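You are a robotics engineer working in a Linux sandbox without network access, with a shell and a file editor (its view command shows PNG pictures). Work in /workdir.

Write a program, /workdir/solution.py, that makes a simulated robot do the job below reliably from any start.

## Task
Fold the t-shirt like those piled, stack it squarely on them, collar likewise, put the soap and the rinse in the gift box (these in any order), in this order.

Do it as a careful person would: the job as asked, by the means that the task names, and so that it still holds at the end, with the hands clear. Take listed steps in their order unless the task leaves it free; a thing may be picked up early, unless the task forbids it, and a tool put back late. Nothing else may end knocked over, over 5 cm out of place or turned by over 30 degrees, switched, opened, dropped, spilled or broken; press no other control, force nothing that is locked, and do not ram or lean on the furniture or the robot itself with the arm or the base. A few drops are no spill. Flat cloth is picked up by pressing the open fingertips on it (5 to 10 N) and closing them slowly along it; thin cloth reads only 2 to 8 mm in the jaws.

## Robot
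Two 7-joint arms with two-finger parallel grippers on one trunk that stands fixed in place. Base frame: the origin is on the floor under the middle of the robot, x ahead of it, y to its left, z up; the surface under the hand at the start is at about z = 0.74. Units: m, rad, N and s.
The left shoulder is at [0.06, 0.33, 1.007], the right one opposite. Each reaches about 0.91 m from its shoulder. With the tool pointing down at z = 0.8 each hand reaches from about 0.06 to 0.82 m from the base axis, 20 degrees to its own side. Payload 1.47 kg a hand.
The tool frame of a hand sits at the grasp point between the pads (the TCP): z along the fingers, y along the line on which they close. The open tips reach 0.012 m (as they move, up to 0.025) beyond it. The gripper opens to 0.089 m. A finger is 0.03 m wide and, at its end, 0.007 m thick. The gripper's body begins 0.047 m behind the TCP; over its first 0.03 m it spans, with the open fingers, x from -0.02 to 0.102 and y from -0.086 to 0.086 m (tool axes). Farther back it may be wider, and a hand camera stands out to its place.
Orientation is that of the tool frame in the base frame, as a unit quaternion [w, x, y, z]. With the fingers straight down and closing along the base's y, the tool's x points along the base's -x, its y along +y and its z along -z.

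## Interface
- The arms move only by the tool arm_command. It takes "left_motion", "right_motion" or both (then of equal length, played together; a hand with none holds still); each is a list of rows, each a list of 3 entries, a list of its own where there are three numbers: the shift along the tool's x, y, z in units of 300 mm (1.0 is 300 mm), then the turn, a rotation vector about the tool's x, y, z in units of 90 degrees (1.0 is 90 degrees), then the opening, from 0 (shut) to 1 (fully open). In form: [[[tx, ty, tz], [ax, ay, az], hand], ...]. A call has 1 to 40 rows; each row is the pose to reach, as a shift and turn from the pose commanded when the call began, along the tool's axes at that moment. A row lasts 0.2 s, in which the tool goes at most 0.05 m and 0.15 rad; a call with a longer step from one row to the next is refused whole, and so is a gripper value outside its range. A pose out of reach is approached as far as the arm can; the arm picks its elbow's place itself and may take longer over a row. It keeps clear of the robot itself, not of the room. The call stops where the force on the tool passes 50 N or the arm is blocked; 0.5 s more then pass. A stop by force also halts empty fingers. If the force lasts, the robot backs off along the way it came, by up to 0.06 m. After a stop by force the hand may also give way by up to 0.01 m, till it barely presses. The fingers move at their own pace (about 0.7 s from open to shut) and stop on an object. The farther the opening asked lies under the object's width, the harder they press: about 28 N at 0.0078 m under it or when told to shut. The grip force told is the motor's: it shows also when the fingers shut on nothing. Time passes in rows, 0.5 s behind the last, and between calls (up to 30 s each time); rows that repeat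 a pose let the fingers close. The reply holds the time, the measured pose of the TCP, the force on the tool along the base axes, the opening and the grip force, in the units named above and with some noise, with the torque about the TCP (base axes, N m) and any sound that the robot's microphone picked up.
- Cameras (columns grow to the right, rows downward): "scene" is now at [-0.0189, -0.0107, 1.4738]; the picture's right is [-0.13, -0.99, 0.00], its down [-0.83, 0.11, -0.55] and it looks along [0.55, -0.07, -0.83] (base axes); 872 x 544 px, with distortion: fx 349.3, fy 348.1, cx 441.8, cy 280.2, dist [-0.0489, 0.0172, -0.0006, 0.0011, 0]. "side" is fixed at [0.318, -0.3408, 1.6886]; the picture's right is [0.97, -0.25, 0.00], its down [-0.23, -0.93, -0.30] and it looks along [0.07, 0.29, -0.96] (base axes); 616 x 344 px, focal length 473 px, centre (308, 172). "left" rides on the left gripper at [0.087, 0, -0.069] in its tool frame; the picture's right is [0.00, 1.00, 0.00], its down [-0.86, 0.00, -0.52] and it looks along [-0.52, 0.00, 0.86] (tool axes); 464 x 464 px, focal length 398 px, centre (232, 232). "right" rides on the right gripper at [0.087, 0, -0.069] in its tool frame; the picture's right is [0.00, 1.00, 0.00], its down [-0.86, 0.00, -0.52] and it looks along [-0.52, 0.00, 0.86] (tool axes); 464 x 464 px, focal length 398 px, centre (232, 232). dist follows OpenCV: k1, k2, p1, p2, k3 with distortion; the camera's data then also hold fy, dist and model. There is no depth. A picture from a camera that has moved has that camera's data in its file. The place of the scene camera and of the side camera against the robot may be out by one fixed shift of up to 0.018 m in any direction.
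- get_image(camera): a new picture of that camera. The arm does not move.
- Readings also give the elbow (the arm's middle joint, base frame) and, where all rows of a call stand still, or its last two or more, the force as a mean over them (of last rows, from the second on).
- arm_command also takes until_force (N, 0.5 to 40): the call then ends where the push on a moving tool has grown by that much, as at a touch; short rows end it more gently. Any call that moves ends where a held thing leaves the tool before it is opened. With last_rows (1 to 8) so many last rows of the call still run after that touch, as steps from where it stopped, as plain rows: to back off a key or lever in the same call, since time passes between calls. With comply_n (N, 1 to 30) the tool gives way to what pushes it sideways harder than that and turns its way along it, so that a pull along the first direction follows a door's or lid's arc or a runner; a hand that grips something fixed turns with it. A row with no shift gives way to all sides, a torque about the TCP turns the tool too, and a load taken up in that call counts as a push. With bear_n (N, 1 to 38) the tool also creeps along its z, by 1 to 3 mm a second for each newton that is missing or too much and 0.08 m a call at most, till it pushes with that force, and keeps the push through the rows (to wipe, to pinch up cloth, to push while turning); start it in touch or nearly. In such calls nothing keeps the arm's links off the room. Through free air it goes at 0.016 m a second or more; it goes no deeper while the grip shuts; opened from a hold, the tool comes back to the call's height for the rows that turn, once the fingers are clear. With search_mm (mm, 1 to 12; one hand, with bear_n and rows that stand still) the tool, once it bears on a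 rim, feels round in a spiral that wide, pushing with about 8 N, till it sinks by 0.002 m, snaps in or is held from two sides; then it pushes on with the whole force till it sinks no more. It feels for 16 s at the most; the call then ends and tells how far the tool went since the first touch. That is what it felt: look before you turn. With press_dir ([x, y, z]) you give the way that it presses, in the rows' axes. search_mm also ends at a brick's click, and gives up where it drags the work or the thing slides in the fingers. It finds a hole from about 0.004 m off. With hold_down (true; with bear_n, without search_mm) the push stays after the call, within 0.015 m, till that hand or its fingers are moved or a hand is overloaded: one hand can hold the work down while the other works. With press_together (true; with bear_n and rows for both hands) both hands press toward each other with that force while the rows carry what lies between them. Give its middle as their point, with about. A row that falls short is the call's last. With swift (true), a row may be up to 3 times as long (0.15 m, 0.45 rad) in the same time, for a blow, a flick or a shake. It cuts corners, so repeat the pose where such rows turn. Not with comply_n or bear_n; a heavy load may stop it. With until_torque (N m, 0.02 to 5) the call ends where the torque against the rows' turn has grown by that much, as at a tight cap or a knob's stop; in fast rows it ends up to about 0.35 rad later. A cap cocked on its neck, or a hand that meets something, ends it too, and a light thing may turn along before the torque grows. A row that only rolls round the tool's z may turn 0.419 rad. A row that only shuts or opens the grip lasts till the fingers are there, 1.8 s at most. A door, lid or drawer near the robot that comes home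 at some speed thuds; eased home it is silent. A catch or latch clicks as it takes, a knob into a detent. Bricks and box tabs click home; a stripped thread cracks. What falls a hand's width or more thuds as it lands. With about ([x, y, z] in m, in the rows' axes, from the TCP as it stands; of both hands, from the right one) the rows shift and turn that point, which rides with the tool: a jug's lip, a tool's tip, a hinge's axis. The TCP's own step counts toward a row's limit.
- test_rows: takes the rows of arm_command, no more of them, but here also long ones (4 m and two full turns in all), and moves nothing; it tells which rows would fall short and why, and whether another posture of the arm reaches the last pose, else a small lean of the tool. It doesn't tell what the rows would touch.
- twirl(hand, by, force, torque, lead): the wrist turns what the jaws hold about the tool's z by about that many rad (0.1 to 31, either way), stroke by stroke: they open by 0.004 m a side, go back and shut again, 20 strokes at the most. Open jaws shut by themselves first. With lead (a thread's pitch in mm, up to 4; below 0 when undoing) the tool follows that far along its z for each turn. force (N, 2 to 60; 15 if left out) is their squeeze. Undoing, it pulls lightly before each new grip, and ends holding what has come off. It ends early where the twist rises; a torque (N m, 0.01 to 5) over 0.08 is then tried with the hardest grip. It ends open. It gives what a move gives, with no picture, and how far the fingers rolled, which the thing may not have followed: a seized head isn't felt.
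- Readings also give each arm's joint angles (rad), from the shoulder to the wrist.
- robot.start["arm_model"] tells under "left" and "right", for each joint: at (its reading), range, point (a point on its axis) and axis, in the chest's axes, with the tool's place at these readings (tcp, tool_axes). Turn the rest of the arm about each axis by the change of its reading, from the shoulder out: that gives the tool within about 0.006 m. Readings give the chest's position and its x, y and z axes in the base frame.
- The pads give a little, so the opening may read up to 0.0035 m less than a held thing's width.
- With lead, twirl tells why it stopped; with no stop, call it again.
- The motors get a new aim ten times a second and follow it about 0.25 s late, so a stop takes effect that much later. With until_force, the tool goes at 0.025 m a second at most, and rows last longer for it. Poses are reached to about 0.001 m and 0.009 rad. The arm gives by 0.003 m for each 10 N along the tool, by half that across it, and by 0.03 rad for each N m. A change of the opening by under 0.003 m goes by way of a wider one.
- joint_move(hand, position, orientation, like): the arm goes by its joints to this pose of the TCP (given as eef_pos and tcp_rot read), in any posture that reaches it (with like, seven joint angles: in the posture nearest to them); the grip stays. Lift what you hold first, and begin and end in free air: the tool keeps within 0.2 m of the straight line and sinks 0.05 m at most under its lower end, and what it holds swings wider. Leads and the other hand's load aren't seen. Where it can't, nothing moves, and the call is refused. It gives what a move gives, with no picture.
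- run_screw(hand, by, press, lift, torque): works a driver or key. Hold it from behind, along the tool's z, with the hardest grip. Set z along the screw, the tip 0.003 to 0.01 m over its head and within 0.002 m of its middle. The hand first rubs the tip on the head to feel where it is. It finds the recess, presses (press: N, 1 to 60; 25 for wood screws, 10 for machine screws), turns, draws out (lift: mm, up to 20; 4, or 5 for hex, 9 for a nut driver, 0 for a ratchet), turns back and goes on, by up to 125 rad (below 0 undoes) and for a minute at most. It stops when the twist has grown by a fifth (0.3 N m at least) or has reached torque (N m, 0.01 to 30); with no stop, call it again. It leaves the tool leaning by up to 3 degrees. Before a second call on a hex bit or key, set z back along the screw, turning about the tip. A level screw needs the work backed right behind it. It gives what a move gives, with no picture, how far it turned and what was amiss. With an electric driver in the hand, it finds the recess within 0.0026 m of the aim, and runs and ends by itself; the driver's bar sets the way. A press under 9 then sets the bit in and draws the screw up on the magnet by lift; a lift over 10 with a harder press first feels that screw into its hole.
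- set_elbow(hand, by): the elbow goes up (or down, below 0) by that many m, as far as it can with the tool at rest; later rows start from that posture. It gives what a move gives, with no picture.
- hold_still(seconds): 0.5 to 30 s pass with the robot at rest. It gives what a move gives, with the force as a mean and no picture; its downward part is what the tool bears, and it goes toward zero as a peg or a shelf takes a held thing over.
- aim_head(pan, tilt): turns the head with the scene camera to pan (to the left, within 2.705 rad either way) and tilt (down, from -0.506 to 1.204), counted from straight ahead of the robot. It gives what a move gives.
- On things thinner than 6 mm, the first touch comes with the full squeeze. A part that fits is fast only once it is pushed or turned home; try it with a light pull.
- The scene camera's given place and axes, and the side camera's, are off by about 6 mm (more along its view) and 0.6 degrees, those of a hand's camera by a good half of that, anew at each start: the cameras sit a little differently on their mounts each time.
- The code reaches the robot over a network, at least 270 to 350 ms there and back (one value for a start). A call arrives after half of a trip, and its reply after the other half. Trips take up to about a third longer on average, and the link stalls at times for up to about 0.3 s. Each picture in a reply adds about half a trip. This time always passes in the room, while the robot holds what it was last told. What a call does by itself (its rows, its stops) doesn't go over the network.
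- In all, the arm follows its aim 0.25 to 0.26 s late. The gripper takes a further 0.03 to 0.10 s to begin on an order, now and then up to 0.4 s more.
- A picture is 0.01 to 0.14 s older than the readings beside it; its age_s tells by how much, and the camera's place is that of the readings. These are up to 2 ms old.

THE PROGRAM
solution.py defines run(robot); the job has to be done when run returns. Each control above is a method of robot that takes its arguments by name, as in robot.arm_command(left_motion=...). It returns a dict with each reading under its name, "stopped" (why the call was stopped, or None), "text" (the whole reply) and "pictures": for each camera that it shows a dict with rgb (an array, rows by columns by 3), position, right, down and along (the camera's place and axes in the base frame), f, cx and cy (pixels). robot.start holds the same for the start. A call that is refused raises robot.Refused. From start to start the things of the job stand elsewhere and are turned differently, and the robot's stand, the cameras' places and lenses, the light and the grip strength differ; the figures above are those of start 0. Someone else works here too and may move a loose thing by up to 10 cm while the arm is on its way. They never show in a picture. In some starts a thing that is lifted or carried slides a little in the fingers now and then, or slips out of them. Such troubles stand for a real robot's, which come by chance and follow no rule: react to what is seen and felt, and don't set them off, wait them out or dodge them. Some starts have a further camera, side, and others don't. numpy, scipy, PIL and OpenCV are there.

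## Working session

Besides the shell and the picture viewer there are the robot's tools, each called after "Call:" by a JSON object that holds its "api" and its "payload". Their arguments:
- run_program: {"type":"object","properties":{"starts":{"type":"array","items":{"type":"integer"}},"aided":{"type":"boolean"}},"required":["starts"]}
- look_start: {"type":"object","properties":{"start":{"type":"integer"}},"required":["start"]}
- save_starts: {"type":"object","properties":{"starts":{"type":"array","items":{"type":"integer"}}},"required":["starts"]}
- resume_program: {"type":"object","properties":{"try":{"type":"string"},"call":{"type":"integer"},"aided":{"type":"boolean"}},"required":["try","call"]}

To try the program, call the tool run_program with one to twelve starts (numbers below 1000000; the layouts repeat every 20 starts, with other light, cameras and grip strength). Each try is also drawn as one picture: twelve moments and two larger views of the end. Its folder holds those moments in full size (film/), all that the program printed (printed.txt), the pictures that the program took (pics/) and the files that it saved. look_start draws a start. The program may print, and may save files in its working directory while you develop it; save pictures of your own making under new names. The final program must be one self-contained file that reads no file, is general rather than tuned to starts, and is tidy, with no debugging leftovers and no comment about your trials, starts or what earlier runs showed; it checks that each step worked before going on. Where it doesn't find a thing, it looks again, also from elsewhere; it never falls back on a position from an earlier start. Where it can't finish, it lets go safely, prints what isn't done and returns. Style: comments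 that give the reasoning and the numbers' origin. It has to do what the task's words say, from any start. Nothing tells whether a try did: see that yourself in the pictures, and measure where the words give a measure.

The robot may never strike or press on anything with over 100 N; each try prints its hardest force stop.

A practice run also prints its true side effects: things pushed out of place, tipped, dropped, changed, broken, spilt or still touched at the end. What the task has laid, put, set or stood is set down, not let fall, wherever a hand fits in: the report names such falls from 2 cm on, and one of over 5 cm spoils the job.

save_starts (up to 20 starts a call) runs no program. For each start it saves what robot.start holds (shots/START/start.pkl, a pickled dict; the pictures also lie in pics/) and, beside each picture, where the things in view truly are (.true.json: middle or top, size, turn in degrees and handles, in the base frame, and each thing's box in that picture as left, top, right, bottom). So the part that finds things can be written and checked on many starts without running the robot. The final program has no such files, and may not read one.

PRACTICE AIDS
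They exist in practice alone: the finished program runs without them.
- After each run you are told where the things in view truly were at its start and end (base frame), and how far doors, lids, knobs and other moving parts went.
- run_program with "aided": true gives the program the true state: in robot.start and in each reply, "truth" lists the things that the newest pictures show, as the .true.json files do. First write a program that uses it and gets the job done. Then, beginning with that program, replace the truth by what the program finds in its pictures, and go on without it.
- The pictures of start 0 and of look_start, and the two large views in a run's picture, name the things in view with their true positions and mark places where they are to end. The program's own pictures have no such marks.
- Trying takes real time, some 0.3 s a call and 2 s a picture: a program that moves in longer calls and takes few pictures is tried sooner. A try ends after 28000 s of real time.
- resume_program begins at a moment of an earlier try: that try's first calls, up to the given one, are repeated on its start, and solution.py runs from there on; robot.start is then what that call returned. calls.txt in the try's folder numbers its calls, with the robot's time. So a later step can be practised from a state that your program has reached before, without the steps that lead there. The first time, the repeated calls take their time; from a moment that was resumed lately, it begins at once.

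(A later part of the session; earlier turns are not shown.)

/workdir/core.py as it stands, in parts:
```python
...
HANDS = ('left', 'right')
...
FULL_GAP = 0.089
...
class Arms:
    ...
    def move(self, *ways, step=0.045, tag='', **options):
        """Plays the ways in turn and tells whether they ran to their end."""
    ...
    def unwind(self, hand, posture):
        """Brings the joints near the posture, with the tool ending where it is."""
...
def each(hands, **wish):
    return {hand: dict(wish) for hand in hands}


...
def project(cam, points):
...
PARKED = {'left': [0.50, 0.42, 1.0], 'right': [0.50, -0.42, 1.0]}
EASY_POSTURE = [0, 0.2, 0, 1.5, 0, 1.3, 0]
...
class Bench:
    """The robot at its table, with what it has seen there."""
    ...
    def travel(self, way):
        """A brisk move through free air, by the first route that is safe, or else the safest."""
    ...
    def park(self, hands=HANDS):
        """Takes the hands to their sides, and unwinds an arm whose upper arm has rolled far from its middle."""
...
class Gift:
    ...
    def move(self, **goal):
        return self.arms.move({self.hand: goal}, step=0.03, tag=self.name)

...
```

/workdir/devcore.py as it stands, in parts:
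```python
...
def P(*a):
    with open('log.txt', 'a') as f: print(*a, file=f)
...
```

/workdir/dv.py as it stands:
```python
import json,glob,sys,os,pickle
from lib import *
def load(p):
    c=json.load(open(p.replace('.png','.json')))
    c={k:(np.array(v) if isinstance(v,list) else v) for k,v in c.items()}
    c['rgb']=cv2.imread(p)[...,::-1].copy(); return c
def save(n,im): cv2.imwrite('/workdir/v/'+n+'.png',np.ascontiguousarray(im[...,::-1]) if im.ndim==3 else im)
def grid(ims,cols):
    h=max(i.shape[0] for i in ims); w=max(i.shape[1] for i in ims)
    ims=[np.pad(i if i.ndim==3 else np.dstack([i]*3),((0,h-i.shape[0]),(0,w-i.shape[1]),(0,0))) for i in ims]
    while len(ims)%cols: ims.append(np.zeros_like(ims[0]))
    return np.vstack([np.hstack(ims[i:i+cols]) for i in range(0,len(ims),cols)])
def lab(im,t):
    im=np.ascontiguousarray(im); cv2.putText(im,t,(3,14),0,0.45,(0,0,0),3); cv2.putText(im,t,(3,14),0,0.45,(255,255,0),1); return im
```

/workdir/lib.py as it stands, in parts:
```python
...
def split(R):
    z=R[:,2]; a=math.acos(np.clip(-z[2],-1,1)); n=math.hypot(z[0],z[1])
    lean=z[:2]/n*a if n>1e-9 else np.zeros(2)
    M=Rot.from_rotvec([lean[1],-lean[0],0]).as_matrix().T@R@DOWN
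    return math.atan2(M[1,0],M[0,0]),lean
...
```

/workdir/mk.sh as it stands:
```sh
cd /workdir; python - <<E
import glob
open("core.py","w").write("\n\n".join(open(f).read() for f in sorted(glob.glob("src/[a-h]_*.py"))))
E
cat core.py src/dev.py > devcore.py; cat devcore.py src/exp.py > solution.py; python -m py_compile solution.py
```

Call:
{"api": "run_program", "payload": {"starts": [2,7,9,10,17,0,5,16], "aided": true}}

```text
start 2: the program ran to its end; ended at 49 s after 21 calls; force stops 0; side effects: none; picture: runs/018_start2/film.png
truly, at the start (base frame, m): tie-dyed t-shirt middle [0.555, -0.084, 0.772], its own corners (two of the hem, then the upper outer ends) [[0.634, -0.08, 0.741], [0.562, -0.088, 0.741], [0.506, 0.014, 0.741], [0.61, -0.161, 0.741]], the middle of its top edge [0.471, -0.062, 0.745], 21% lying open; soap middle [0.631, -0.292, 0.758], turned 132.0 degrees; gift box top [0.43, -0.394, 0.753], turned -89.0 degrees; rinse middle [0.665, -0.432, 0.785], turned -140.0 degrees; folded stock shirt middle [0.525, 0.205, 0.801], turned -87.0 degrees; folded stock shirt middle [0.524, 0.199, 0.78], turned -86.0 degrees; folded stock shirt middle [0.536, 0.206, 0.759], turned -89.0 degrees; market board middle [0.529, 0.204, 0.744], turned -87.0 degrees; gift box middle [0.43, -0.394, 0.766], turned -89.0 degrees; gift board middle [0.5, -0.392, 0.744], turned -89.0 degrees
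truly, at the end (base frame, m): tie-dyed t-shirt middle [0.555, -0.084, 0.772], its own corners (two of the hem, then the upper outer ends) [[0.634, -0.08, 0.741], [0.562, -0.088, 0.741], [0.506, 0.014, 0.741], [0.61, -0.161, 0.741]], the middle of its top edge [0.471, -0.062, 0.745], 21% lying open; soap middle [0.631, -0.292, 0.758], turned 132.0 degrees; gift box top [0.43, -0.394, 0.753], turned -89.0 degrees; rinse middle [0.665, -0.432, 0.785], turned -140.0 degrees; gift box middle [0.43, -0.394, 0.766], turned -89.0 degrees; gift board middle [0.5, -0.392, 0.744], turned -89.0 degrees; folded stock shirt middle [0.525, 0.205, 0.801], turned -87.0 degrees; folded stock shirt middle [0.524, 0.199, 0.78], turned -86.0 degrees; folded stock shirt middle [0.536, 0.206, 0.759], turned -89.0 degrees; bandana middle [0.686, -0.56, 0.765], its own corners [[0.665, -0.58, 0.741], [0.592, -0.507, 0.747], [0.672, -0.609, 0.765], [0.808, -0.566, 0.741]], 17% lying open; market board middle [0.529, 0.204, 0.744], turned -87.0 degrees

start 7: the program ran to its end; ended at 20 s after 8 calls; force stops 0; side effects: none; picture: runs/018_start7/film.png
truly, at the start (base frame, m): tie-dyed t-shirt middle [0.555, -0.084, 0.772], its own corners (two of the hem, then the upper outer ends) [[0.634, -0.08, 0.741], [0.562, -0.088, 0.741], [0.506, 0.014, 0.741], [0.61, -0.161, 0.741]], the middle of its top edge [0.471, -0.062, 0.745], 21% lying open; soap middle [0.658, -0.454, 0.761], turned 30.0 degrees; gift box top [0.463, -0.406, 0.753], turned -88.0 degrees; rinse middle [0.657, -0.297, 0.776], turned 76.0 degrees; gift box middle [0.463, -0.406, 0.766], turned -88.0 degrees; gift board middle [0.533, -0.403, 0.744], turned -88.0 degrees
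truly, at the end (base frame, m): tie-dyed t-shirt middle [0.555, -0.084, 0.772], its own corners (two of the hem, then the upper outer ends) [[0.634, -0.08, 0.741], [0.562, -0.088, 0.741], [0.506, 0.014, 0.741], [0.61, -0.161, 0.741]], the middle of its top edge [0.471, -0.062, 0.745], 21% lying open; soap middle [0.658, -0.454, 0.761], turned 30.0 degrees; gift box top [0.463, -0.406, 0.753], turned -88.0 degrees; rinse middle [0.657, -0.297, 0.776], turned 76.0 degrees; folded stock shirt middle [0.54, 0.322, 0.801], turned -92.0 degrees; folded stock shirt middle [0.539, 0.316, 0.78], turned -91.0 degrees; gift box middle [0.463, -0.406, 0.766], turned -88.0 degrees; gift board middle [0.533, -0.403, 0.744], turned -88.0 degrees; folded stock shirt middle [0.549, 0.318, 0.759], turned -94.0 degrees; market board middle [0.544, 0.321, 0.744], turned -92.0 degrees; bandana middle [0.686, -0.56, 0.765], its own corners [[0.665, -0.58, 0.741], [0.592, -0.507, 0.747], [0.672, -0.609, 0.765], [0.808, -0.566, 0.741]], 17% lying open

start 9: the program ran to its end; ended at 20 s after 8 calls; force stops 0; side effects: none; picture: runs/018_start9/film.png
truly, at the start (base frame, m): tie-dyed t-shirt middle [0.561, -0.066, 0.772], its own corners (two of the hem, then the upper outer ends) [[0.482, -0.07, 0.741], [0.554, -0.062, 0.741], [0.61, -0.164, 0.741], [0.506, 0.011, 0.741]], the middle of its top edge [0.645, -0.088, 0.745], 20% lying open; soap middle [0.696, -0.45, 0.758], turned 87.0 degrees; gift box top [0.446, -0.399, 0.753], turned -93.0 degrees; rinse middle [0.599, -0.464, 0.785], turned -41.0 degrees; gift box middle [0.446, -0.399, 0.766], turned -93.0 degrees; gift board middle [0.516, -0.403, 0.744], turned -93.0 degrees; folded stock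 shirt middle [0.506, 0.214, 0.801], turned -106.0 degrees; folded stock shirt middle [0.503, 0.208, 0.78], turned -105.0 degrees; folded stock shirt middle [0.513, 0.208, 0.759], turned -108.0 degrees; bandana middle [0.686, -0.56, 0.765], its own corners [[0.665, -0.58, 0.741], [0.592, -0.507, 0.747], [0.672, -0.609, 0.765], [0.808, -0.566, 0.741]], 17% lying open; market board middle [0.51, 0.211, 0.744], turned -106.0 degrees
truly, at the end (base frame, m): tie-dyed t-shirt middle [0.561, -0.066, 0.772], its own corners (two of the hem, then the upper outer ends) [[0.482, -0.07, 0.741], [0.554, -0.062, 0.741], [0.61, -0.164, 0.741], [0.506, 0.011, 0.741]], the middle of its top edge [0.645, -0.088, 0.745], 20% lying open; soap middle [0.696, -0.45, 0.758], turned 87.0 degrees; gift box top [0.446, -0.399, 0.753], turned -93.0 degrees; rinse middle [0.599, -0.464, 0.785], turned -41.0 degrees; gift box middle [0.446, -0.399, 0.766], turned -93.0 degrees; gift board middle [0.516, -0.403, 0.744], turned -93.0 degrees; folded stock shirt middle [0.506, 0.214, 0.801], turned -106.0 degrees; folded stock shirt middle [0.503, 0.208, 0.78], turned -105.0 degrees; folded stock shirt middle [0.513, 0.208, 0.759], turned -108.0 degrees; bandana middle [0.686, -0.56, 0.765], its own corners [[0.665, -0.58, 0.741], [0.592, -0.507, 0.747], [0.672, -0.609, 0.765], [0.808, -0.566, 0.741]], 17% lying open; market board middle [0.51, 0.211, 0.744], turned -106.0 degrees

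start 10: the program ran to its end; ended at 48 s after 22 calls; force stops 0; side effects: none; picture: runs/018_start10/film.png
truly, at the start (base frame, m): tie-dyed t-shirt middle [0.461, -0.066, 0.772], its own corners (two of the hem, then the upper outer ends) [[0.382, -0.07, 0.741], [0.454, -0.062, 0.741], [0.51, -0.164, 0.741], [0.406, 0.011, 0.741]], the middle of its top edge [0.545, -0.088, 0.745], 20% lying open; soap middle [0.458, -0.242, 0.752], turned 67.0 degrees; gift box top [0.372, -0.389, 0.753], turned -93.0 degrees; rinse middle [0.489, -0.342, 0.785], turned -112.0 degrees; gift box middle [0.372, -0.389, 0.766], turned -93.0 degrees; gift board middle [0.442, -0.393, 0.744], turned -93.0 degrees; bandana middle [0.586, -0.56, 0.765], its own corners [[0.565, -0.58, 0.741], [0.492, -0.507, 0.747], [0.572, -0.609, 0.765], [0.709, -0.566, 0.741]], 17% lying open; folded stock shirt middle [0.414, 0.282, 0.801], turned -81.0 degrees; folded stock shirt middle [0.414, 0.276, 0.78], turned -80.0 degrees; folded stock shirt middle [0.425, 0.288, 0.759], turned -82.0 degrees; market board middle [0.418, 0.282, 0.744], turned -81.0 degrees
truly, at the end (base frame, m): tie-dyed t-shirt middle [0.461, -0.066, 0.772], its own corners (two of the hem, then the upper outer ends) [[0.382, -0.07, 0.741], [0.454, -0.062, 0.741], [0.51, -0.164, 0.741], [0.406, 0.011, 0.741]], the middle of its top edge [0.545, -0.088, 0.745], 20% lying open; soap middle [0.458, -0.242, 0.752], turned 67.0 degrees; gift box top [0.372, -0.389, 0.753], turned -93.0 degrees; rinse middle [0.489, -0.342, 0.785], turned -112.0 degrees; folded stock shirt middle [0.414, 0.282, 0.801], turned -81.0 degrees; gift board middle [0.442, -0.393, 0.744], turned -93.0 degrees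; gift box middle [0.372, -0.389, 0.766], turned -93.0 degrees; folded stock shirt middle [0.414, 0.276, 0.78], turned -80.0 degrees; bandana middle [0.586, -0.56, 0.765], its own corners [[0.565, -0.58, 0.741], [0.492, -0.507, 0.747], [0.572, -0.609, 0.765], [0.709, -0.566, 0.741]], 17% lying open; folded stock shirt middle [0.425, 0.288, 0.759], turned -82.0 degrees; market board middle [0.418, 0.282, 0.744], turned -81.0 degrees

start 17: the program ran to its end; ended at 18 s after 7 calls; force stops 0; side effects: none; picture: runs/018_start17/film.png
truly, at the start (base frame, m): tie-dyed t-shirt middle [0.455, -0.034, 0.772], its own corners (two of the hem, then the upper outer ends) [[0.534, -0.029, 0.741], [0.462, -0.038, 0.741], [0.406, 0.064, 0.741], [0.51, -0.111, 0.741]], the middle of its top edge [0.371, -0.012, 0.745], 21% lying open; soap middle [0.599, -0.345, 0.757], turned 178.0 degrees; gift box top [0.348, -0.333, 0.753], turned -90.0 degrees; rinse middle [0.484, -0.271, 0.785], turned -179.0 degrees; bandana middle [0.586, -0.51, 0.765], its own corners [[0.565, -0.53, 0.741], [0.492, -0.457, 0.747], [0.572, -0.559, 0.765], [0.709, -0.516, 0.741]], 17% lying open; gift board middle [0.418, -0.333, 0.744], turned -90.0 degrees; gift box middle [0.348, -0.333, 0.766], turned -90.0 degrees; folded stock shirt middle [0.441, 0.287, 0.801], turned -62.0 degrees; folded stock shirt middle [0.443, 0.282, 0.78], turned -61.0 degrees; folded stock shirt middle [0.449, 0.286, 0.759], turned -63.0 degrees; market board middle [0.446, 0.288, 0.744], turned -62.0 degrees
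truly, at the end (base frame, m): tie-dyed t-shirt middle [0.455, -0.034, 0.772], its own corners (two of the hem, then the upper outer ends) [[0.534, -0.029, 0.741], [0.462, -0.038, 0.741], [0.406, 0.064, 0.741], [0.51, -0.111, 0.741]], the middle of its top edge [0.371, -0.012, 0.745], 21% lying open; soap middle [0.599, -0.345, 0.757], turned 178.0 degrees; gift box top [0.348, -0.333, 0.753], turned -90.0 degrees; rinse middle [0.484, -0.271, 0.785], turned -179.0 degrees; folded stock shirt middle [0.441, 0.287, 0.801], turned -62.0 degrees; folded stock shirt middle [0.443, 0.282, 0.78], turned -61.0 degrees; bandana middle [0.586, -0.51, 0.765], its own corners [[0.565, -0.53, 0.741], [0.492, -0.457, 0.747], [0.572, -0.559, 0.765], [0.709, -0.516, 0.741]], 17% lying open; folded stock shirt middle [0.449, 0.286, 0.759], turned -63.0 degrees; gift board middle [0.418, -0.333, 0.744], turned -90.0 degrees; market board middle [0.446, 0.288, 0.744], turned -62.0 degrees; gift box middle [0.348, -0.333, 0.766], turned -90.0 degrees

start 0: the program ran to its end; ended at 17 s after 7 calls; force stops 0; side effects: none; picture: runs/018_start0/film.png
truly, at the start (base frame, m): tie-dyed t-shirt middle [0.455, 0.016, 0.772], its own corners (two of the hem, then the upper outer ends) [[0.534, 0.021, 0.741], [0.462, 0.012, 0.741], [0.406, 0.114, 0.741], [0.51, -0.061, 0.741]], the middle of its top edge [0.371, 0.038, 0.745], 21% lying open; soap middle [0.541, -0.335, 0.761], turned -105.0 degrees; gift box top [0.348, -0.293, 0.753], turned -93.0 degrees; rinse middle [0.579, -0.168, 0.758], turned 179.0 degrees; bandana middle [0.586, -0.46, 0.765], its own corners [[0.565, -0.48, 0.741], [0.492, -0.407, 0.747], [0.572, -0.509, 0.765], [0.708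, -0.466, 0.741]], 17% lying open; gift board middle [0.418, -0.297, 0.744], turned -93.0 degrees; folded stock shirt middle [0.422, 0.398, 0.801], turned -114.0 degrees; gift box middle [0.348, -0.293, 0.766], turned -93.0 degrees; folded stock shirt middle [0.419, 0.393, 0.78], turned -113.0 degrees; folded stock shirt middle [0.428, 0.397, 0.759], turned -115.0 degrees; market board middle [0.426, 0.395, 0.744], turned -114.0 degrees
truly, at the end (base frame, m): tie-dyed t-shirt middle [0.455, 0.016, 0.772], its own corners (two of the hem, then the upper outer ends) [[0.534, 0.021, 0.741], [0.462, 0.012, 0.741], [0.406, 0.114, 0.741], [0.51, -0.061, 0.741]], the middle of its top edge [0.371, 0.038, 0.745], 21% lying open; soap middle [0.541, -0.335, 0.761], turned -105.0 degrees; gift box top [0.348, -0.293, 0.753], turned -93.0 degrees; rinse middle [0.579, -0.168, 0.758], turned 179.0 degrees; folded stock shirt middle [0.422, 0.398, 0.801], turned -114.0 degrees; folded stock shirt middle [0.419, 0.393, 0.78], turned -113.0 degrees; bandana middle [0.586, -0.46, 0.765], its own corners [[0.565, -0.48, 0.741], [0.492, -0.407, 0.747], [0.572, -0.509, 0.765], [0.708, -0.466, 0.741]], 17% lying open; folded stock shirt middle [0.428, 0.397, 0.759], turned -115.0 degrees; market board middle [0.426, 0.395, 0.744], turned -114.0 degrees; gift board middle [0.418, -0.297, 0.744], turned -93.0 degrees; gift box middle [0.348, -0.293, 0.766], turned -93.0 degrees

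start 5: the program ran to its end; ended at 18 s after 8 calls; force stops 0; side effects: none; picture: runs/018_start5/film.png
truly, at the start (base frame, m): tie-dyed t-shirt middle [0.461, 0.084, 0.772], its own corners (two of the hem, then the upper outer ends) [[0.382, 0.08, 0.741], [0.454, 0.088, 0.741], [0.51, -0.014, 0.741], [0.406, 0.161, 0.741]], the middle of its top edge [0.545, 0.062, 0.745], 20% lying open; soap middle [0.596, -0.143, 0.757], turned 165.0 degrees; gift box top [0.34, -0.207, 0.753], turned -97.0 degrees; rinse middle [0.466, -0.158, 0.785], turned -150.0 degrees; gift box middle [0.34, -0.207, 0.766], turned -97.0 degrees; gift board middle [0.409, -0.215, 0.744], turned -97.0 degrees; bandana middle [0.586, -0.41, 0.765], its own corners [[0.565, -0.43, 0.741], [0.492, -0.357, 0.747], [0.572, -0.459, 0.765], [0.708, -0.416, 0.741]], 17% lying open; folded stock shirt middle [0.41, 0.48, 0.801], turned -104.0 degrees; folded stock shirt middle [0.408, 0.475, 0.78], turned -103.0 degrees
truly, at the end (base frame, m): tie-dyed t-shirt middle [0.461, 0.084, 0.772], its own corners (two of the hem, then the upper outer ends) [[0.382, 0.08, 0.741], [0.454, 0.088, 0.741], [0.51, -0.014, 0.741], [0.406, 0.161, 0.741]], the middle of its top edge [0.545, 0.062, 0.745], 20% lying open; soap middle [0.596, -0.143, 0.757], turned 165.0 degrees; gift box top [0.34, -0.207, 0.753], turned -97.0 degrees; rinse middle [0.466, -0.158, 0.785], turned -150.0 degrees; folded stock shirt middle [0.41, 0.48, 0.801], turned -104.0 degrees; folded stock shirt middle [0.408, 0.475, 0.78], turned -103.0 degrees; bandana middle [0.586, -0.41, 0.765], its own corners [[0.565, -0.43, 0.741], [0.492, -0.357, 0.747], [0.572, -0.459, 0.765], [0.708, -0.416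, 0.741]], 17% lying open; folded stock shirt middle [0.417, 0.474, 0.759], turned -106.0 degrees; market board middle [0.414, 0.478, 0.744], turned -104.0 degrees; gift board middle [0.409, -0.215, 0.744], turned -97.0 degrees; gift box middle [0.34, -0.207, 0.766], turned -97.0 degrees

start 16: the program ran to its end; ended at 19 s after 8 calls; force stops 0; side effects: none; picture: runs/018_start16/film.png
truly, at the start (base frame, m): tie-dyed t-shirt middle [0.611, -0.016, 0.772], its own corners (two of the hem, then the upper outer ends) [[0.532, -0.02, 0.741], [0.604, -0.012, 0.741], [0.66, -0.114, 0.741], [0.556, 0.061, 0.741]], the middle of its top edge [0.695, -0.038, 0.745], 20% lying open; soap middle [0.711, -0.371, 0.761], turned 47.0 degrees; gift box top [0.519, -0.339, 0.753], turned -89.0 degrees; rinse middle [0.698, -0.204, 0.758], turned -178.0 degrees; gift box middle [0.519, -0.339, 0.766], turned -89.0 degrees; gift board middle [0.589, -0.337, 0.744], turned -89.0 degrees; folded stock shirt middle [0.551, 0.356, 0.801], turned -72.0 degrees; folded stock shirt middle [0.552, 0.351, 0.78], turned -71.0 degrees; folded stock shirt middle [0.561, 0.361, 0.759], turned -74.0 degrees; bandana middle [0.736, -0.51, 0.765], its own corners [[0.715, -0.53, 0.741], [0.642, -0.457, 0.747], [0.722, -0.559, 0.765], [0.859, -0.516, 0.741]], 17% lying open; market board middle [0.556, 0.357, 0.744], turned -73.0 degrees
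truly, at the end (base frame, m): tie-dyed t-shirt middle [0.611, -0.016, 0.772], its own corners (two of the hem, then the upper outer ends) [[0.532, -0.02, 0.741], [0.604, -0.012, 0.741], [0.66, -0.114, 0.741], [0.556, 0.061, 0.741]], the middle of its top edge [0.695, -0.038, 0.745], 20% lying open; soap middle [0.711, -0.371, 0.761], turned 47.0 degrees; gift box top [0.519, -0.339, 0.753], turned -89.0 degrees; rinse middle [0.698, -0.204, 0.758], turned -178.0 degrees; folded stock shirt middle [0.551, 0.356, 0.801], turned -72.0 degrees; folded stock shirt middle [0.552, 0.351, 0.78], turned -71.0 degrees; folded stock shirt middle [0.561, 0.361, 0.759], turned -74.0 degrees; gift box middle [0.519, -0.339, 0.766], turned -89.0 degrees; market board middle [0.556, 0.357, 0.744], turned -73.0 degrees; gift board middle [0.589, -0.337, 0.744], turned -89.0 degrees; bandana middle [0.736, -0.51, 0.765], its own corners [[0.715, -0.53, 0.741], [0.642, -0.457, 0.747], [0.722, -0.559, 0.765], [0.859, -0.516, 0.741]], 17% lying open
```

```bash
cd /workdir; grep -v -E "^c=|^   >" runs/018_start2/log.txt | cut -c1-230; python - <<'E'
from dv import *
ims=[]
for s in (2,7,9,10,17,0):
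    for k in (1,0):
        ims.append(lab(cv2.resize(cv2.imread(f'runs/018_start{s}/side{k}.png')[...,::-1],(500,312),interpolation=cv2.INTER_AREA),f'{s} {"L" if k else "R"}'))
save('a',grid(ims,4))
E
```

```text
parked L [0.0825, 0.3336, 1.303] [-0.199, -0.101, -0.003, 1.988, 0.002, 1.251, -0.202] R [0.081, -0.3278, 1.3047] [-0.412, -0.105, 0.206, 1.986, 0.021, 1.258, -0.213] []
mode 0 there L [0.1727, 0.2316, 1.2647] [0.489, 0.386, 0.707, 1.087, -0.747, 1.438, 1.103] R [0.081, -0.3278, 1.3047] [-0.412, -0.105, 0.206, 1.986, 0.021, 1.258, -0.213] []
  at [ 0.51 -0.02  1.16] L [0.1008, 0.2933, 1.2963] [0.12, 0.014, 0.679, 1.578, -0.333, 1.201, 0.86] R [0.081, -0.3278, 1.3047] [-0.412, -0.105, 0.206, 1.986, 0.021, 1.258, -0.213] []
  at [0.51 0.09 1.12] L [0.0524, 0.3066, 1.3041] [0.019, -0.183, 0.492, 1.833, -0.065, 1.155, 0.536] R [0.081, -0.3278, 1.3047] [-0.412, -0.105, 0.206, 1.986, 0.021, 1.258, -0.213] []
  at [0.5  0.2  1.08] L [0.0324, 0.3132, 1.3025] [-0.035, -0.26, 0.309, 1.991, 0.035, 1.166, 0.26] R [0.081, -0.3278, 1.3047] [-0.412, -0.105, 0.206, 1.986, 0.021, 1.258, -0.213] []
  unwound L [0.0375, 0.3401, 1.306] [0.354, -0.257, -0.035, 1.991, -0.073, 1.176, 0.337] R [0.081, -0.3278, 1.3047] [-0.412, -0.105, 0.206, 1.986, 0.021, 1.258, -0.213] []
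  parked L [0.0833, 0.3435, 1.3039] [0.159, -0.105, -0.347, 1.99, -0.03, 1.255, -0.176] R [0.081, -0.3278, 1.3047] [-0.412, -0.105, 0.206, 1.988, 0.021, 1.258, -0.213] []
mode 1 there L [0.1541, 0.2248, 1.2679] [0.675, 0.328, 0.405, 1.108, -0.609, 1.382, 1.054] R [0.081, -0.3278, 1.3047] [-0.412, -0.105, 0.206, 1.988, 0.021, 1.258, -0.213] []
  direct 2.5 L [0.0833, 0.3333, 1.3025] [-0.22, -0.098, 0.012, 1.981, 0.002, 1.257, -0.206] R [0.081, -0.3278, 1.3047] [-0.412, -0.105, 0.206, 1.988, 0.021, 1.258, -0.213] []
  parked L [0.0833, 0.3333, 1.3025] [-0.22, -0.098, 0.012, 1.981, 0.002, 1.257, -0.206] R [0.081, -0.3278, 1.3047] [-0.412, -0.105, 0.206, 1.988, 0.021, 1.258, -0.213] []
mode 2 there L [0.1715, 0.2343, 1.2649] [0.454, 0.37, 0.735, 1.127, -0.752, 1.415, 1.112] R [0.081, -0.3278, 1.3047] [-0.412, -0.105, 0.206, 1.988, 0.021, 1.258, -0.213] []
  set_elbow 1.6 L [0.1469, 0.2257, 1.2704] [0.787, 0.305, 0.239, 1.143, -0.545, 1.34, 1.03] R [0.081, -0.3278, 1.3047] [-0.412, -0.105, 0.206, 1.986, 0.021, 1.258, -0.213] []
  mid L [0.0923, 0.321, 1.3024] [0.333, -0.065, -0.038, 1.808, 0.002, 1.4, 0.29] R [0.081, -0.3278, 1.3047] [-0.412, -0.105, 0.206, 1.988, 0.021, 1.257, -0.213] []
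  set_elbow 1.1 L [0.0923, 0.321, 1.3024] [0.333, -0.065, -0.04, 1.808, 0.002, 1.4, 0.29] R [0.081, -0.3278, 1.3047] [-0.412, -0.105, 0.206, 1.988, 0.021, 1.257, -0.213] []
  parked L [0.0774, 0.3456, 1.3057] [0.11, -0.108, -0.293, 1.998, -0.03, 1.25, -0.175] R [0.081, -0.3278, 1.3047] [-0.412, -0.105, 0.204, 1.988, 0.021, 1.257, -0.215] []
```

View /workdir/v/a.png

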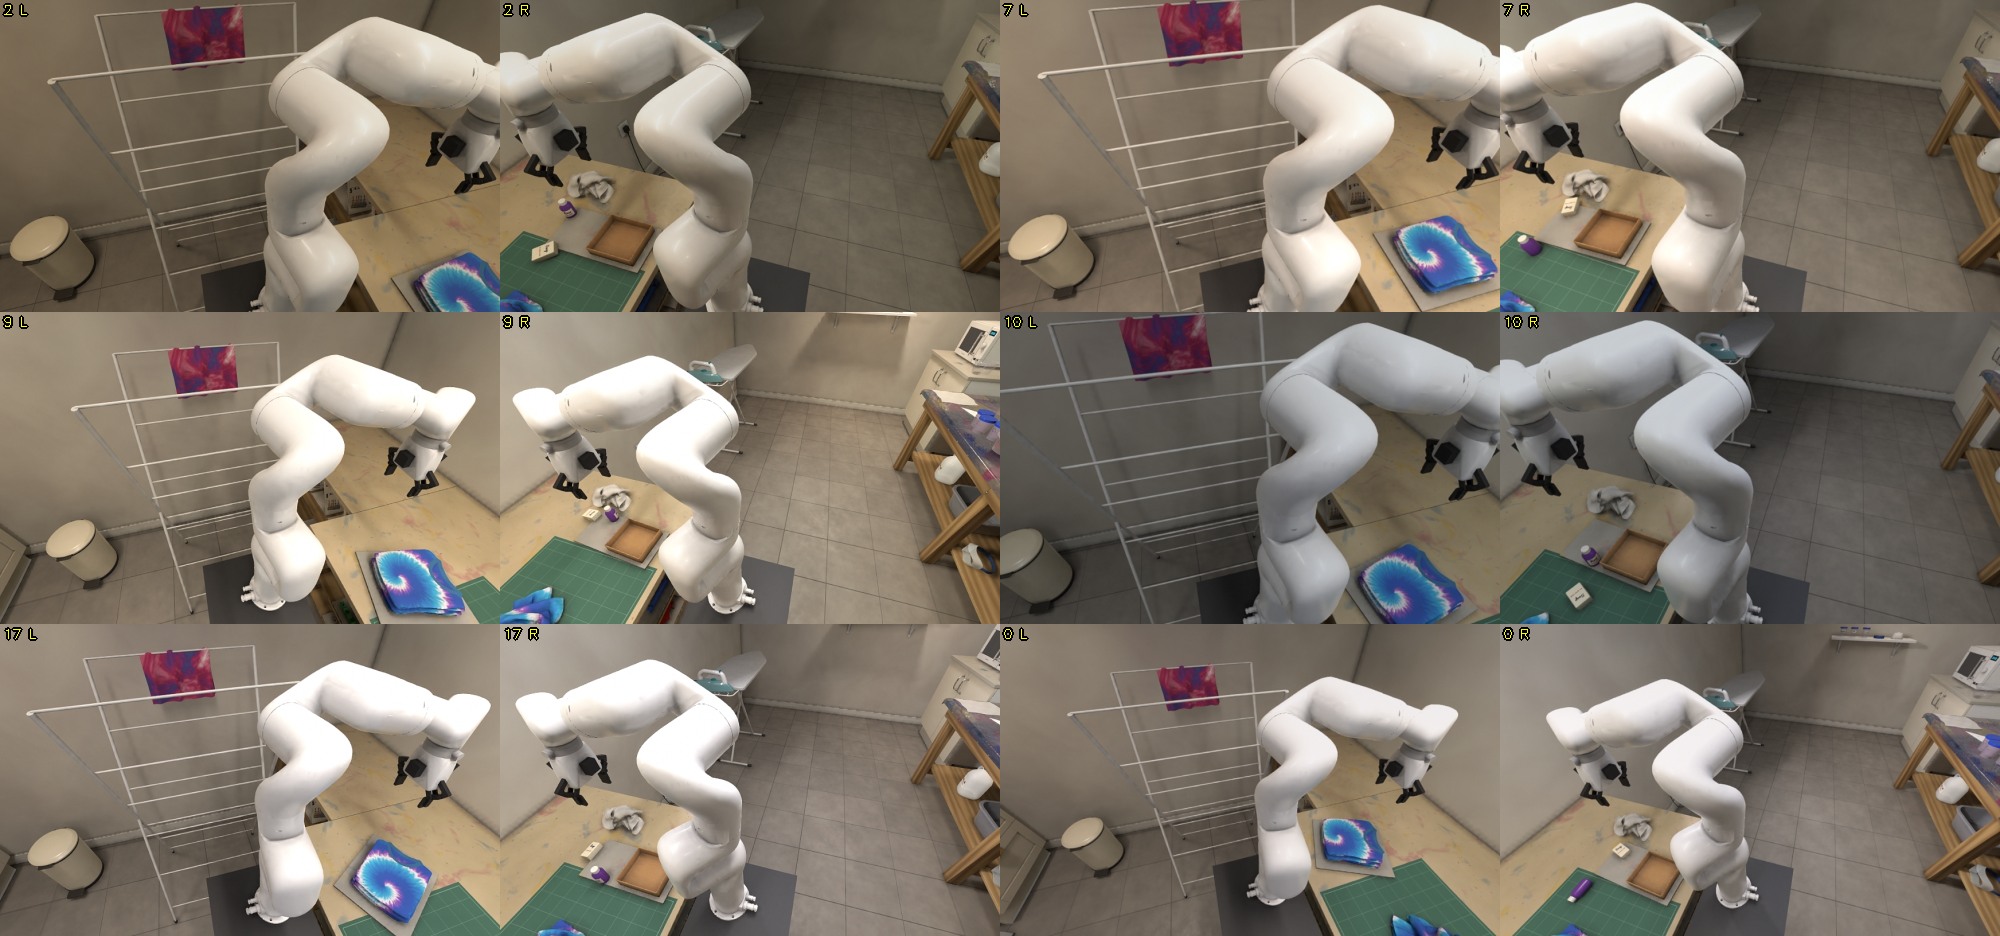

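```bash
cd /workdir; python - <<'E'
import pickle, numpy as np
from core import *
# left end of the near top rail, picked in the reduced pictures; offset of the room per layout from the rag's place
obs={2:((50,81),(0.1,-0.05)),7:((40,76),(0.1,-0.05)),9:((74,97),(0.1,-0.05)),17:((30,89),(0,0)),0:((70,90),(0,0.05))}
from scipy.optimize import least_squares
cams={}
for s in obs:
    c=pickle.load(open(f'runs/018_start{s}/side1.pkl','rb')); cams[s]=c
def r(x): return np.concatenate([project(cams[s],x+[*o,0])*500/cams[s]['rgb'].shape[1]-p for s,(p,o) in obs.items()])
f=least_squares(r,[-0.2,0.6,1.2]); print(f.x,f.fun.round(1))
E
cat > src/exp.py <<'E'
def run(robot):
    b = Bench(robot); a = b.arms
    a.move(each(HANDS, z=1.05, yaw=math.pi))
    b.park()
    def el(tag):
        L = a.reply
        P(tag, L['left_elbow'], L['left_joint angles'], [l for l in L['text'].split('\n') if 'leant' in l])
    goals = [dict(p=[0.511, -0.13, 1.194], yaw=math.pi, lean=(0.59, -0.05)), dict(p=[0.771, -0.002, 0.855], yaw=1.57, lean=(0.41, -0.19)),
             dict(p=[0.272, -0.223, 0.855], yaw=3.09, lean=(0, 0)), dict(p=[0.731, -0.05, 0.855], yaw=4.66, lean=(0.39, -0.22))]
    mode = {5: 0, 25: 1, 45: 2, 65: 3}[N]
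    home = dict(p=PARKED['left'], yaw=math.pi, lean=(0, 0))
    for goal in goals:
        a.unwind('left', EASY_POSTURE)
        b.travel({'left': goal}); el(f'mode {mode} there')
        t = a.reply['t']
        if mode == 0: a.move({'left': home}, step=0.075, swift=True)
        if mode == 1: a.move({'left': home})
        if mode == 2:
            s0 = a.state['left'].copy(); s1 = np.array([0.5, 0.42, 1.0, math.pi, 0, 0, FULL_GAP])
            for s in np.linspace(s0, s1, 4)[1:]:
                a.move({'left': dict(p=s[:3], yaw=s[3], lean=s[4:6])}, step=0.075, swift=True); el(f'  at {s[:3].round(2)}')
        if mode == 3:
            a.move({'left': dict(home, p=[0.6, 0.15, 1.0])}, step=0.075, swift=True); el('  gate')
            a.state['left'][:6] = [0.5, 0.42, 1.0, math.pi, 0, 0]
            a.unwind('left', EASY_POSTURE)
        el(f'  parked {a.reply["t"]-t:.1f}')
E
sh mk.sh
```

```text
[-0.43922754  0.70704428  1.26954904] [-8.1 -0.8  4.2  4.8  4.8 -2.5  1.9 -1.6 -2.3 -1. ]
```

Call:
{"api": "run_program", "payload": {"starts": [5,25,45,65], "aided": true}}

```text
start 5: the program ran to its end; ended at 38 s after 15 calls; force stops 0; side effects: none; picture: runs/019_start5/film.png
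truly, at the start (base frame, m): tie-dyed t-shirt middle [0.461, 0.084, 0.772], its own corners (two of the hem, then the upper outer ends) [[0.382, 0.08, 0.741], [0.454, 0.088, 0.741], [0.51, -0.014, 0.741], [0.406, 0.161, 0.741]], the middle of its top edge [0.545, 0.062, 0.745], 20% lying open; soap middle [0.596, -0.143, 0.757], turned 165.0 degrees; gift box top [0.34, -0.207, 0.753], turned -97.0 degrees; rinse middle [0.466, -0.158, 0.785], turned -150.0 degrees; gift box middle [0.34, -0.207, 0.766], turned -97.0 degrees; gift board middle [0.409, -0.215, 0.744], turned -97.0 degrees; bandana middle [0.586, -0.41, 0.765], its own corners [[0.565, -0.43, 0.741], [0.492, -0.357, 0.747], [0.572, -0.459, 0.765], [0.708, -0.416, 0.741]], 17% lying open; folded stock shirt middle [0.41, 0.48, 0.801], turned -104.0 degrees; folded stock shirt middle [0.408, 0.475, 0.78], turned -103.0 degrees
truly, at the end (base frame, m): tie-dyed t-shirt middle [0.461, 0.084, 0.772], its own corners (two of the hem, then the upper outer ends) [[0.382, 0.08, 0.741], [0.454, 0.088, 0.741], [0.51, -0.014, 0.741], [0.406, 0.161, 0.741]], the middle of its top edge [0.545, 0.062, 0.745], 20% lying open; soap middle [0.596, -0.143, 0.757], turned 165.0 degrees; gift box top [0.34, -0.207, 0.753], turned -97.0 degrees; rinse middle [0.466, -0.158, 0.785], turned -150.0 degrees; folded stock shirt middle [0.41, 0.48, 0.801], turned -104.0 degrees; folded stock shirt middle [0.408, 0.475, 0.78], turned -103.0 degrees; bandana middle [0.586, -0.41, 0.765], its own corners [[0.565, -0.43, 0.741], [0.492, -0.357, 0.747], [0.572, -0.459, 0.765], [0.708, -0.416, 0.741]], 17% lying open; folded stock shirt middle [0.417, 0.474, 0.759], turned -106.0 degrees; market board middle [0.414, 0.478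, 0.744], turned -104.0 degrees; gift board middle [0.409, -0.215, 0.744], turned -97.0 degrees; gift box middle [0.34, -0.207, 0.766], turned -97.0 degrees

start 25: the program ran to its end; ended at 47 s after 15 calls; force stops 0; side effects: none; picture: runs/019_start25/film.png
truly, at the start (base frame, m): tie-dyed t-shirt middle [0.461, 0.084, 0.772], its own corners (two of the hem, then the upper outer ends) [[0.382, 0.08, 0.741], [0.454, 0.088, 0.741], [0.51, -0.014, 0.741], [0.406, 0.161, 0.741]], the middle of its top edge [0.545, 0.062, 0.745], 20% lying open; soap middle [0.596, -0.143, 0.757], turned 165.0 degrees; gift box top [0.34, -0.207, 0.753], turned -97.0 degrees; rinse middle [0.466, -0.158, 0.785], turned -150.0 degrees; gift box middle [0.34, -0.207, 0.766], turned -97.0 degrees; gift board middle [0.409, -0.215, 0.744], turned -97.0 degrees; bandana middle [0.586, -0.41, 0.765], its own corners [[0.565, -0.43, 0.741], [0.492, -0.357, 0.747], [0.572, -0.459, 0.765], [0.708, -0.416, 0.741]], 17% lying open
truly, at the end (base frame, m): tie-dyed t-shirt middle [0.461, 0.084, 0.772], its own corners (two of the hem, then the upper outer ends) [[0.382, 0.08, 0.741], [0.454, 0.088, 0.741], [0.51, -0.014, 0.741], [0.406, 0.161, 0.741]], the middle of its top edge [0.545, 0.062, 0.745], 20% lying open; soap middle [0.596, -0.143, 0.757], turned 165.0 degrees; gift box top [0.34, -0.207, 0.753], turned -97.0 degrees; rinse middle [0.466, -0.158, 0.785], turned -150.0 degrees; folded stock shirt middle [0.41, 0.48, 0.801], turned -104.0 degrees; folded stock shirt middle [0.408, 0.475, 0.78], turned -103.0 degrees; bandana middle [0.586, -0.41, 0.765], its own corners [[0.565, -0.43, 0.741], [0.492, -0.357, 0.747], [0.572, -0.459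, 0.765], [0.708, -0.416, 0.741]], 17% lying open; folded stock shirt middle [0.417, 0.474, 0.759], turned -106.0 degrees; market board middle [0.414, 0.478, 0.744], turned -104.0 degrees; gift board middle [0.409, -0.215, 0.744], turned -97.0 degrees; gift box middle [0.34, -0.207, 0.766], turned -97.0 degrees

start 45: the program ran to its end; ended at 49 s after 24 calls; force stops 0; side effects: none; picture: runs/019_start45/film.png
truly, at the start (base frame, m): tie-dyed t-shirt middle [0.461, 0.084, 0.772], its own corners (two of the hem, then the upper outer ends) [[0.382, 0.08, 0.741], [0.454, 0.088, 0.741], [0.51, -0.014, 0.741], [0.406, 0.161, 0.741]], the middle of its top edge [0.545, 0.062, 0.745], 20% lying open; soap middle [0.596, -0.143, 0.757], turned 165.0 degrees; gift box top [0.34, -0.207, 0.753], turned -97.0 degrees; rinse middle [0.466, -0.158, 0.785], turned -150.0 degrees; gift box middle [0.34, -0.207, 0.766], turned -97.0 degrees; gift board middle [0.409, -0.215, 0.744], turned -97.0 degrees; bandana middle [0.586, -0.41, 0.765], its own corners [[0.565, -0.43, 0.741], [0.492, -0.357, 0.747], [0.572, -0.459, 0.765], [0.708, -0.416, 0.741]], 17% lying open; folded stock shirt middle [0.41, 0.48, 0.801], turned -104.0 degrees; folded stock shirt middle [0.408, 0.475, 0.78], turned -103.0 degrees
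truly, at the end (base frame, m): tie-dyed t-shirt middle [0.461, 0.084, 0.772], its own corners (two of the hem, then the upper outer ends) [[0.382, 0.08, 0.741], [0.454, 0.088, 0.741], [0.51, -0.014, 0.741], [0.406, 0.161, 0.741]], the middle of its top edge [0.545, 0.062, 0.745], 20% lying open; soap middle [0.596, -0.143, 0.757], turned 165.0 degrees; gift box top [0.34, -0.207, 0.753], turned -97.0 degrees; rinse middle [0.466, -0.158, 0.785], turned -150.0 degrees; folded stock shirt middle [0.41, 0.48, 0.801], turned -104.0 degrees; folded stock shirt middle [0.408, 0.475, 0.78], turned -103.0 degrees; bandana middle [0.586, -0.41, 0.765], its own corners [[0.565, -0.43, 0.741], [0.492, -0.357, 0.747], [0.572, -0.459, 0.765], [0.708, -0.416, 0.741]], 17% lying open; folded stock shirt middle [0.417, 0.474, 0.759], turned -106.0 degrees; market board middle [0.414, 0.478, 0.744], turned -104.0 degrees; gift board middle [0.409, -0.215, 0.744], turned -97.0 degrees; gift box middle [0.34, -0.207, 0.766], turned -97.0 degrees

start 65: the program ran to its end; ended at 48 s after 19 calls; force stops 0; side effects: none; picture: runs/019_start65/film.png
truly, at the start (base frame, m): tie-dyed t-shirt middle [0.461, 0.084, 0.772], its own corners (two of the hem, then the upper outer ends) [[0.382, 0.08, 0.741], [0.454, 0.088, 0.741], [0.51, -0.014, 0.741], [0.406, 0.161, 0.741]], the middle of its top edge [0.545, 0.062, 0.745], 20% lying open; soap middle [0.596, -0.143, 0.757], turned 165.0 degrees; gift box top [0.34, -0.207, 0.753], turned -97.0 degrees; rinse middle [0.466, -0.158, 0.785], turned -150.0 degrees; gift box middle [0.34, -0.207, 0.766], turned -97.0 degrees; gift board middle [0.409, -0.215, 0.744], turned -97.0 degrees; bandana middle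 [0.586, -0.41, 0.765], its own corners [[0.565, -0.43, 0.741], [0.492, -0.357, 0.747], [0.572, -0.459, 0.765], [0.708, -0.416, 0.741]], 17% lying open
truly, at the end (base frame, m): tie-dyed t-shirt middle [0.461, 0.084, 0.772], its own corners (two of the hem, then the upper outer ends) [[0.382, 0.08, 0.741], [0.454, 0.088, 0.741], [0.51, -0.014, 0.741], [0.406, 0.161, 0.741]], the middle of its top edge [0.545, 0.062, 0.745], 20% lying open; soap middle [0.596, -0.143, 0.757], turned 165.0 degrees; gift box top [0.34, -0.207, 0.753], turned -97.0 degrees; rinse middle [0.466, -0.158, 0.785], turned -150.0 degrees; folded stock shirt middle [0.41, 0.48, 0.801], turned -104.0 degrees; folded stock shirt middle [0.408, 0.475, 0.78], turned -103.0 degrees; bandana middle [0.586, -0.41, 0.765], its own corners [[0.565, -0.43, 0.741], [0.492, -0.357, 0.747], [0.572, -0.459, 0.765], [0.708, -0.416, 0.741]], 17% lying open; folded stock shirt middle [0.417, 0.474, 0.759], turned -106.0 degrees; market board middle [0.414, 0.478, 0.744], turned -104.0 degrees; gift board middle [0.409, -0.215, 0.744], turned -97.0 degrees; gift box middle [0.34, -0.207, 0.766], turned -97.0 degrees
```

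```bash
cd /workdir; for s in 5 25 45 65; do grep -v -E "^c=|^   >" runs/019_start$s/log.txt | cut -c1-150; done
```

```text
mode 0 there [0.1706, 0.2379, 1.2646] [0.454, 0.363, 0.735, 1.129, -0.742, 1.426, 1.117] []
  parked 3.2 [0.0823, 0.3332, 1.3017] [-0.23, -0.093, 0.033, 1.969, 0.002, 1.267, -0.199] []
mode 0 there [0.3066, 0.2512, 1.1557] [0.257, 0.888, 0.284, 1.161, -0.325, 0.681, -0.972] []
  parked 2.2 [0.0843, 0.3335, 1.3042] [-0.236, -0.094, 0.033, 1.993, 0.003, 1.234, -0.208] []
mode 0 there [0.1951, 0.1847, 1.227] [0.66, 0.592, 0.682, 1.614, -0.405, 1.079, 1.408] []
  parked 3.0 [0.086, 0.3338, 1.3049] [-0.232, -0.089, 0.024, 1.972, 0.003, 1.262, -0.206] []
mode 0 there [0.2804, 0.2127, 1.1651] [0.482, 0.815, 0.056, 1.272, -0.073, 0.613, 2.075] []
  parked 3.2 [0.0811, 0.336, 1.3051] [-0.22, -0.106, 0.019, 1.997, 0.002, 1.246, -0.204] []
mode 1 there [0.1703, 0.2307, 1.2664] [0.475, 0.372, 0.714, 1.103, -0.75, 1.426, 1.101] []
  parked 4.2 [0.0848, 0.3328, 1.3061] [-0.202, -0.101, 0.003, 1.984, 0.0, 1.253, -0.202] []
mode 1 there [0.3044, 0.2515, 1.1537] [0.258, 0.878, 0.269, 1.19, -0.298, 0.653, -0.986] []
  parked 3.8 [0.0829, 0.332, 1.3064] [-0.209, -0.099, 0.005, 1.984, 0.002, 1.258, -0.206] []
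mode 1 there [0.1944, 0.1808, 1.2255] [0.681, 0.599, 0.654, 1.614, -0.407, 1.068, 1.403] []
  parked 4.8 [0.0834, 0.3322, 1.3054] [-0.19, -0.096, -0.009, 1.979, 0.002, 1.253, -0.201] []
mode 1 there [0.2764, 0.2097, 1.1653] [0.49, 0.822, 0.035, 1.262, -0.033, 0.618, 2.046] []
  parked 4.5 [0.082, 0.3355, 1.3032] [-0.222, -0.094, 0.017, 1.977, 0.002, 1.265, -0.204] []
mode 2 there [0.1741, 0.2336, 1.2645] [0.461, 0.374, 0.73, 1.121, -0.749, 1.415, 1.11] []
  at [0.51 0.05 1.13] [0.0634, 0.3044, 1.305] [0.007, -0.145, 0.574, 1.78, -0.12, 1.136, 0.625] []
  at [0.5  0.24 1.06] [0.0356, 0.3132, 1.3011] [-0.087, -0.267, 0.264, 2.016, 0.061, 1.185, 0.154] []
  at [0.5  0.42 1.  ] [0.0842, 0.3348, 1.3068] [-0.23, -0.089, 0.026, 1.97, 0.002, 1.258, -0.208] []
  parked 5.1 [0.0842, 0.3348, 1.3068] [-0.23, -0.089, 0.026, 1.97, 0.002, 1.258, -0.208] []
mode 2 there [0.3067, 0.2511, 1.1521] [0.257, 0.892, 0.283, 1.166, -0.325, 0.67, -0.974] []
  at [0.68 0.14 0.9 ] [0.226, 0.3075, 1.2498] [0.045, 0.424, 0.279, 1.714, -0.099, 0.719, -0.698] []
  at [0.59 0.28 0.95] [0.1389, 0.3291, 1.2956] [-0.096, 0.096, 0.173, 1.939, 0.051, 0.965, -0.469] []
  at [0.5  0.42 1.  ] [0.0855, 0.3324, 1.3048] [-0.232, -0.094, 0.026, 1.981, 0.005, 1.257, -0.206] []
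  parked 4.3 [0.0855, 0.3324, 1.3048] [-0.232, -0.094, 0.026, 1.981, 0.005, 1.257, -0.206] []
mode 2 there [0.1941, 0.1788, 1.2279] [0.668, 0.595, 0.682, 1.628, -0.421, 1.075, 1.421] []
  at [ 0.35 -0.01  0.9 ] [0.0775, 0.2909, 1.3021] [0.162, -0.063, 0.7, 2.217, 0.044, 0.97, 0.799] []
  at [0.42 0.21 0.95] [0.0153, 0.3145, 1.299] [-0.017, -0.314, 0.316, 2.318, 0.106, 1.117, 0.216] []
  at [0.5  0.42 1.  ] [0.0819, 0.3363, 1.3055] [-0.213, -0.101, 0.016, 1.988, 0.002, 1.248, -0.202] []
  parked 5.6 [0.0819, 0.3363, 1.3055] [-0.213, -0.101, 0.016, 1.988, 0.002, 1.248, -0.202] []
mode 2 there [0.2817, 0.2129, 1.1677] [0.478, 0.822, 0.054, 1.269, -0.056, 0.62, 2.066] []
  at [0.65 0.11 0.9 ] [0.2092, 0.2941, 1.2614] [0.175, 0.374, 0.188, 1.777, -0.024, 0.705, 1.37] []
  at [0.58 0.26 0.95] [0.1278, 0.3255, 1.2957] [-0.065, 0.063, 0.173, 1.981, 0.063, 0.969, 0.586] []
  at [0.5  0.42 1.  ] [0.0842, 0.3356, 1.3038] [-0.209, -0.089, 0.009, 1.974, 0.0, 1.267, -0.195] []
  parked 5.4 [0.0842, 0.3356, 1.3038] [-0.209, -0.089, 0.009, 1.974, 0.0, 1.267, -0.195] []
mode 3 there [0.1702, 0.2382, 1.2649] [0.452, 0.365, 0.721, 1.122, -0.742, 1.421, 1.094] []
  gate [0.208, 0.3207, 1.2642] [-0.127, 0.361, 0.567, 1.464, -0.194, 1.375, 0.447] []
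  parked 5.2 [0.085, 0.33, 1.3033] [-0.304, -0.094, 0.101, 1.979, 0.009, 1.258, -0.208] []
mode 3 there [0.3091, 0.2478, 1.153] [0.269, 0.892, 0.267, 1.171, -0.309, 0.661, -0.979] []
  gate [0.1945, 0.2899, 1.2681] [0.279, 0.316, 0.047, 1.477, -0.012, 1.347, 0.325] []
  parked 4.4 [0.082, 0.3327, 1.3027] [-0.232, -0.101, 0.028, 1.988, 0.003, 1.253, -0.206] []
mode 3 there [0.1954, 0.188, 1.23] [0.648, 0.576, 0.693, 1.639, -0.41, 1.075, 1.41] []
  gate [0.202, 0.3188, 1.2703] [-0.079, 0.33, 0.49, 1.496, -0.155, 1.351, 0.424] []
  parked 5.4 [0.0844, 0.3347, 1.3044] [-0.208, -0.094, 0.007, 1.981, 0.003, 1.258, -0.206] []
mode 3 there [0.2806, 0.2109, 1.1713] [0.489, 0.813, 0.044, 1.269, -0.051, 0.611, 2.063] []
  gate [0.2047, 0.3032, 1.2642] [0.072, 0.34, 0.309, 1.449, -0.099, 1.367, 0.386] []
  parked 4.6 [0.0857, 0.3307, 1.3047] [-0.269, -0.093, 0.066, 1.976, 0.005, 1.262, -0.208] []
```

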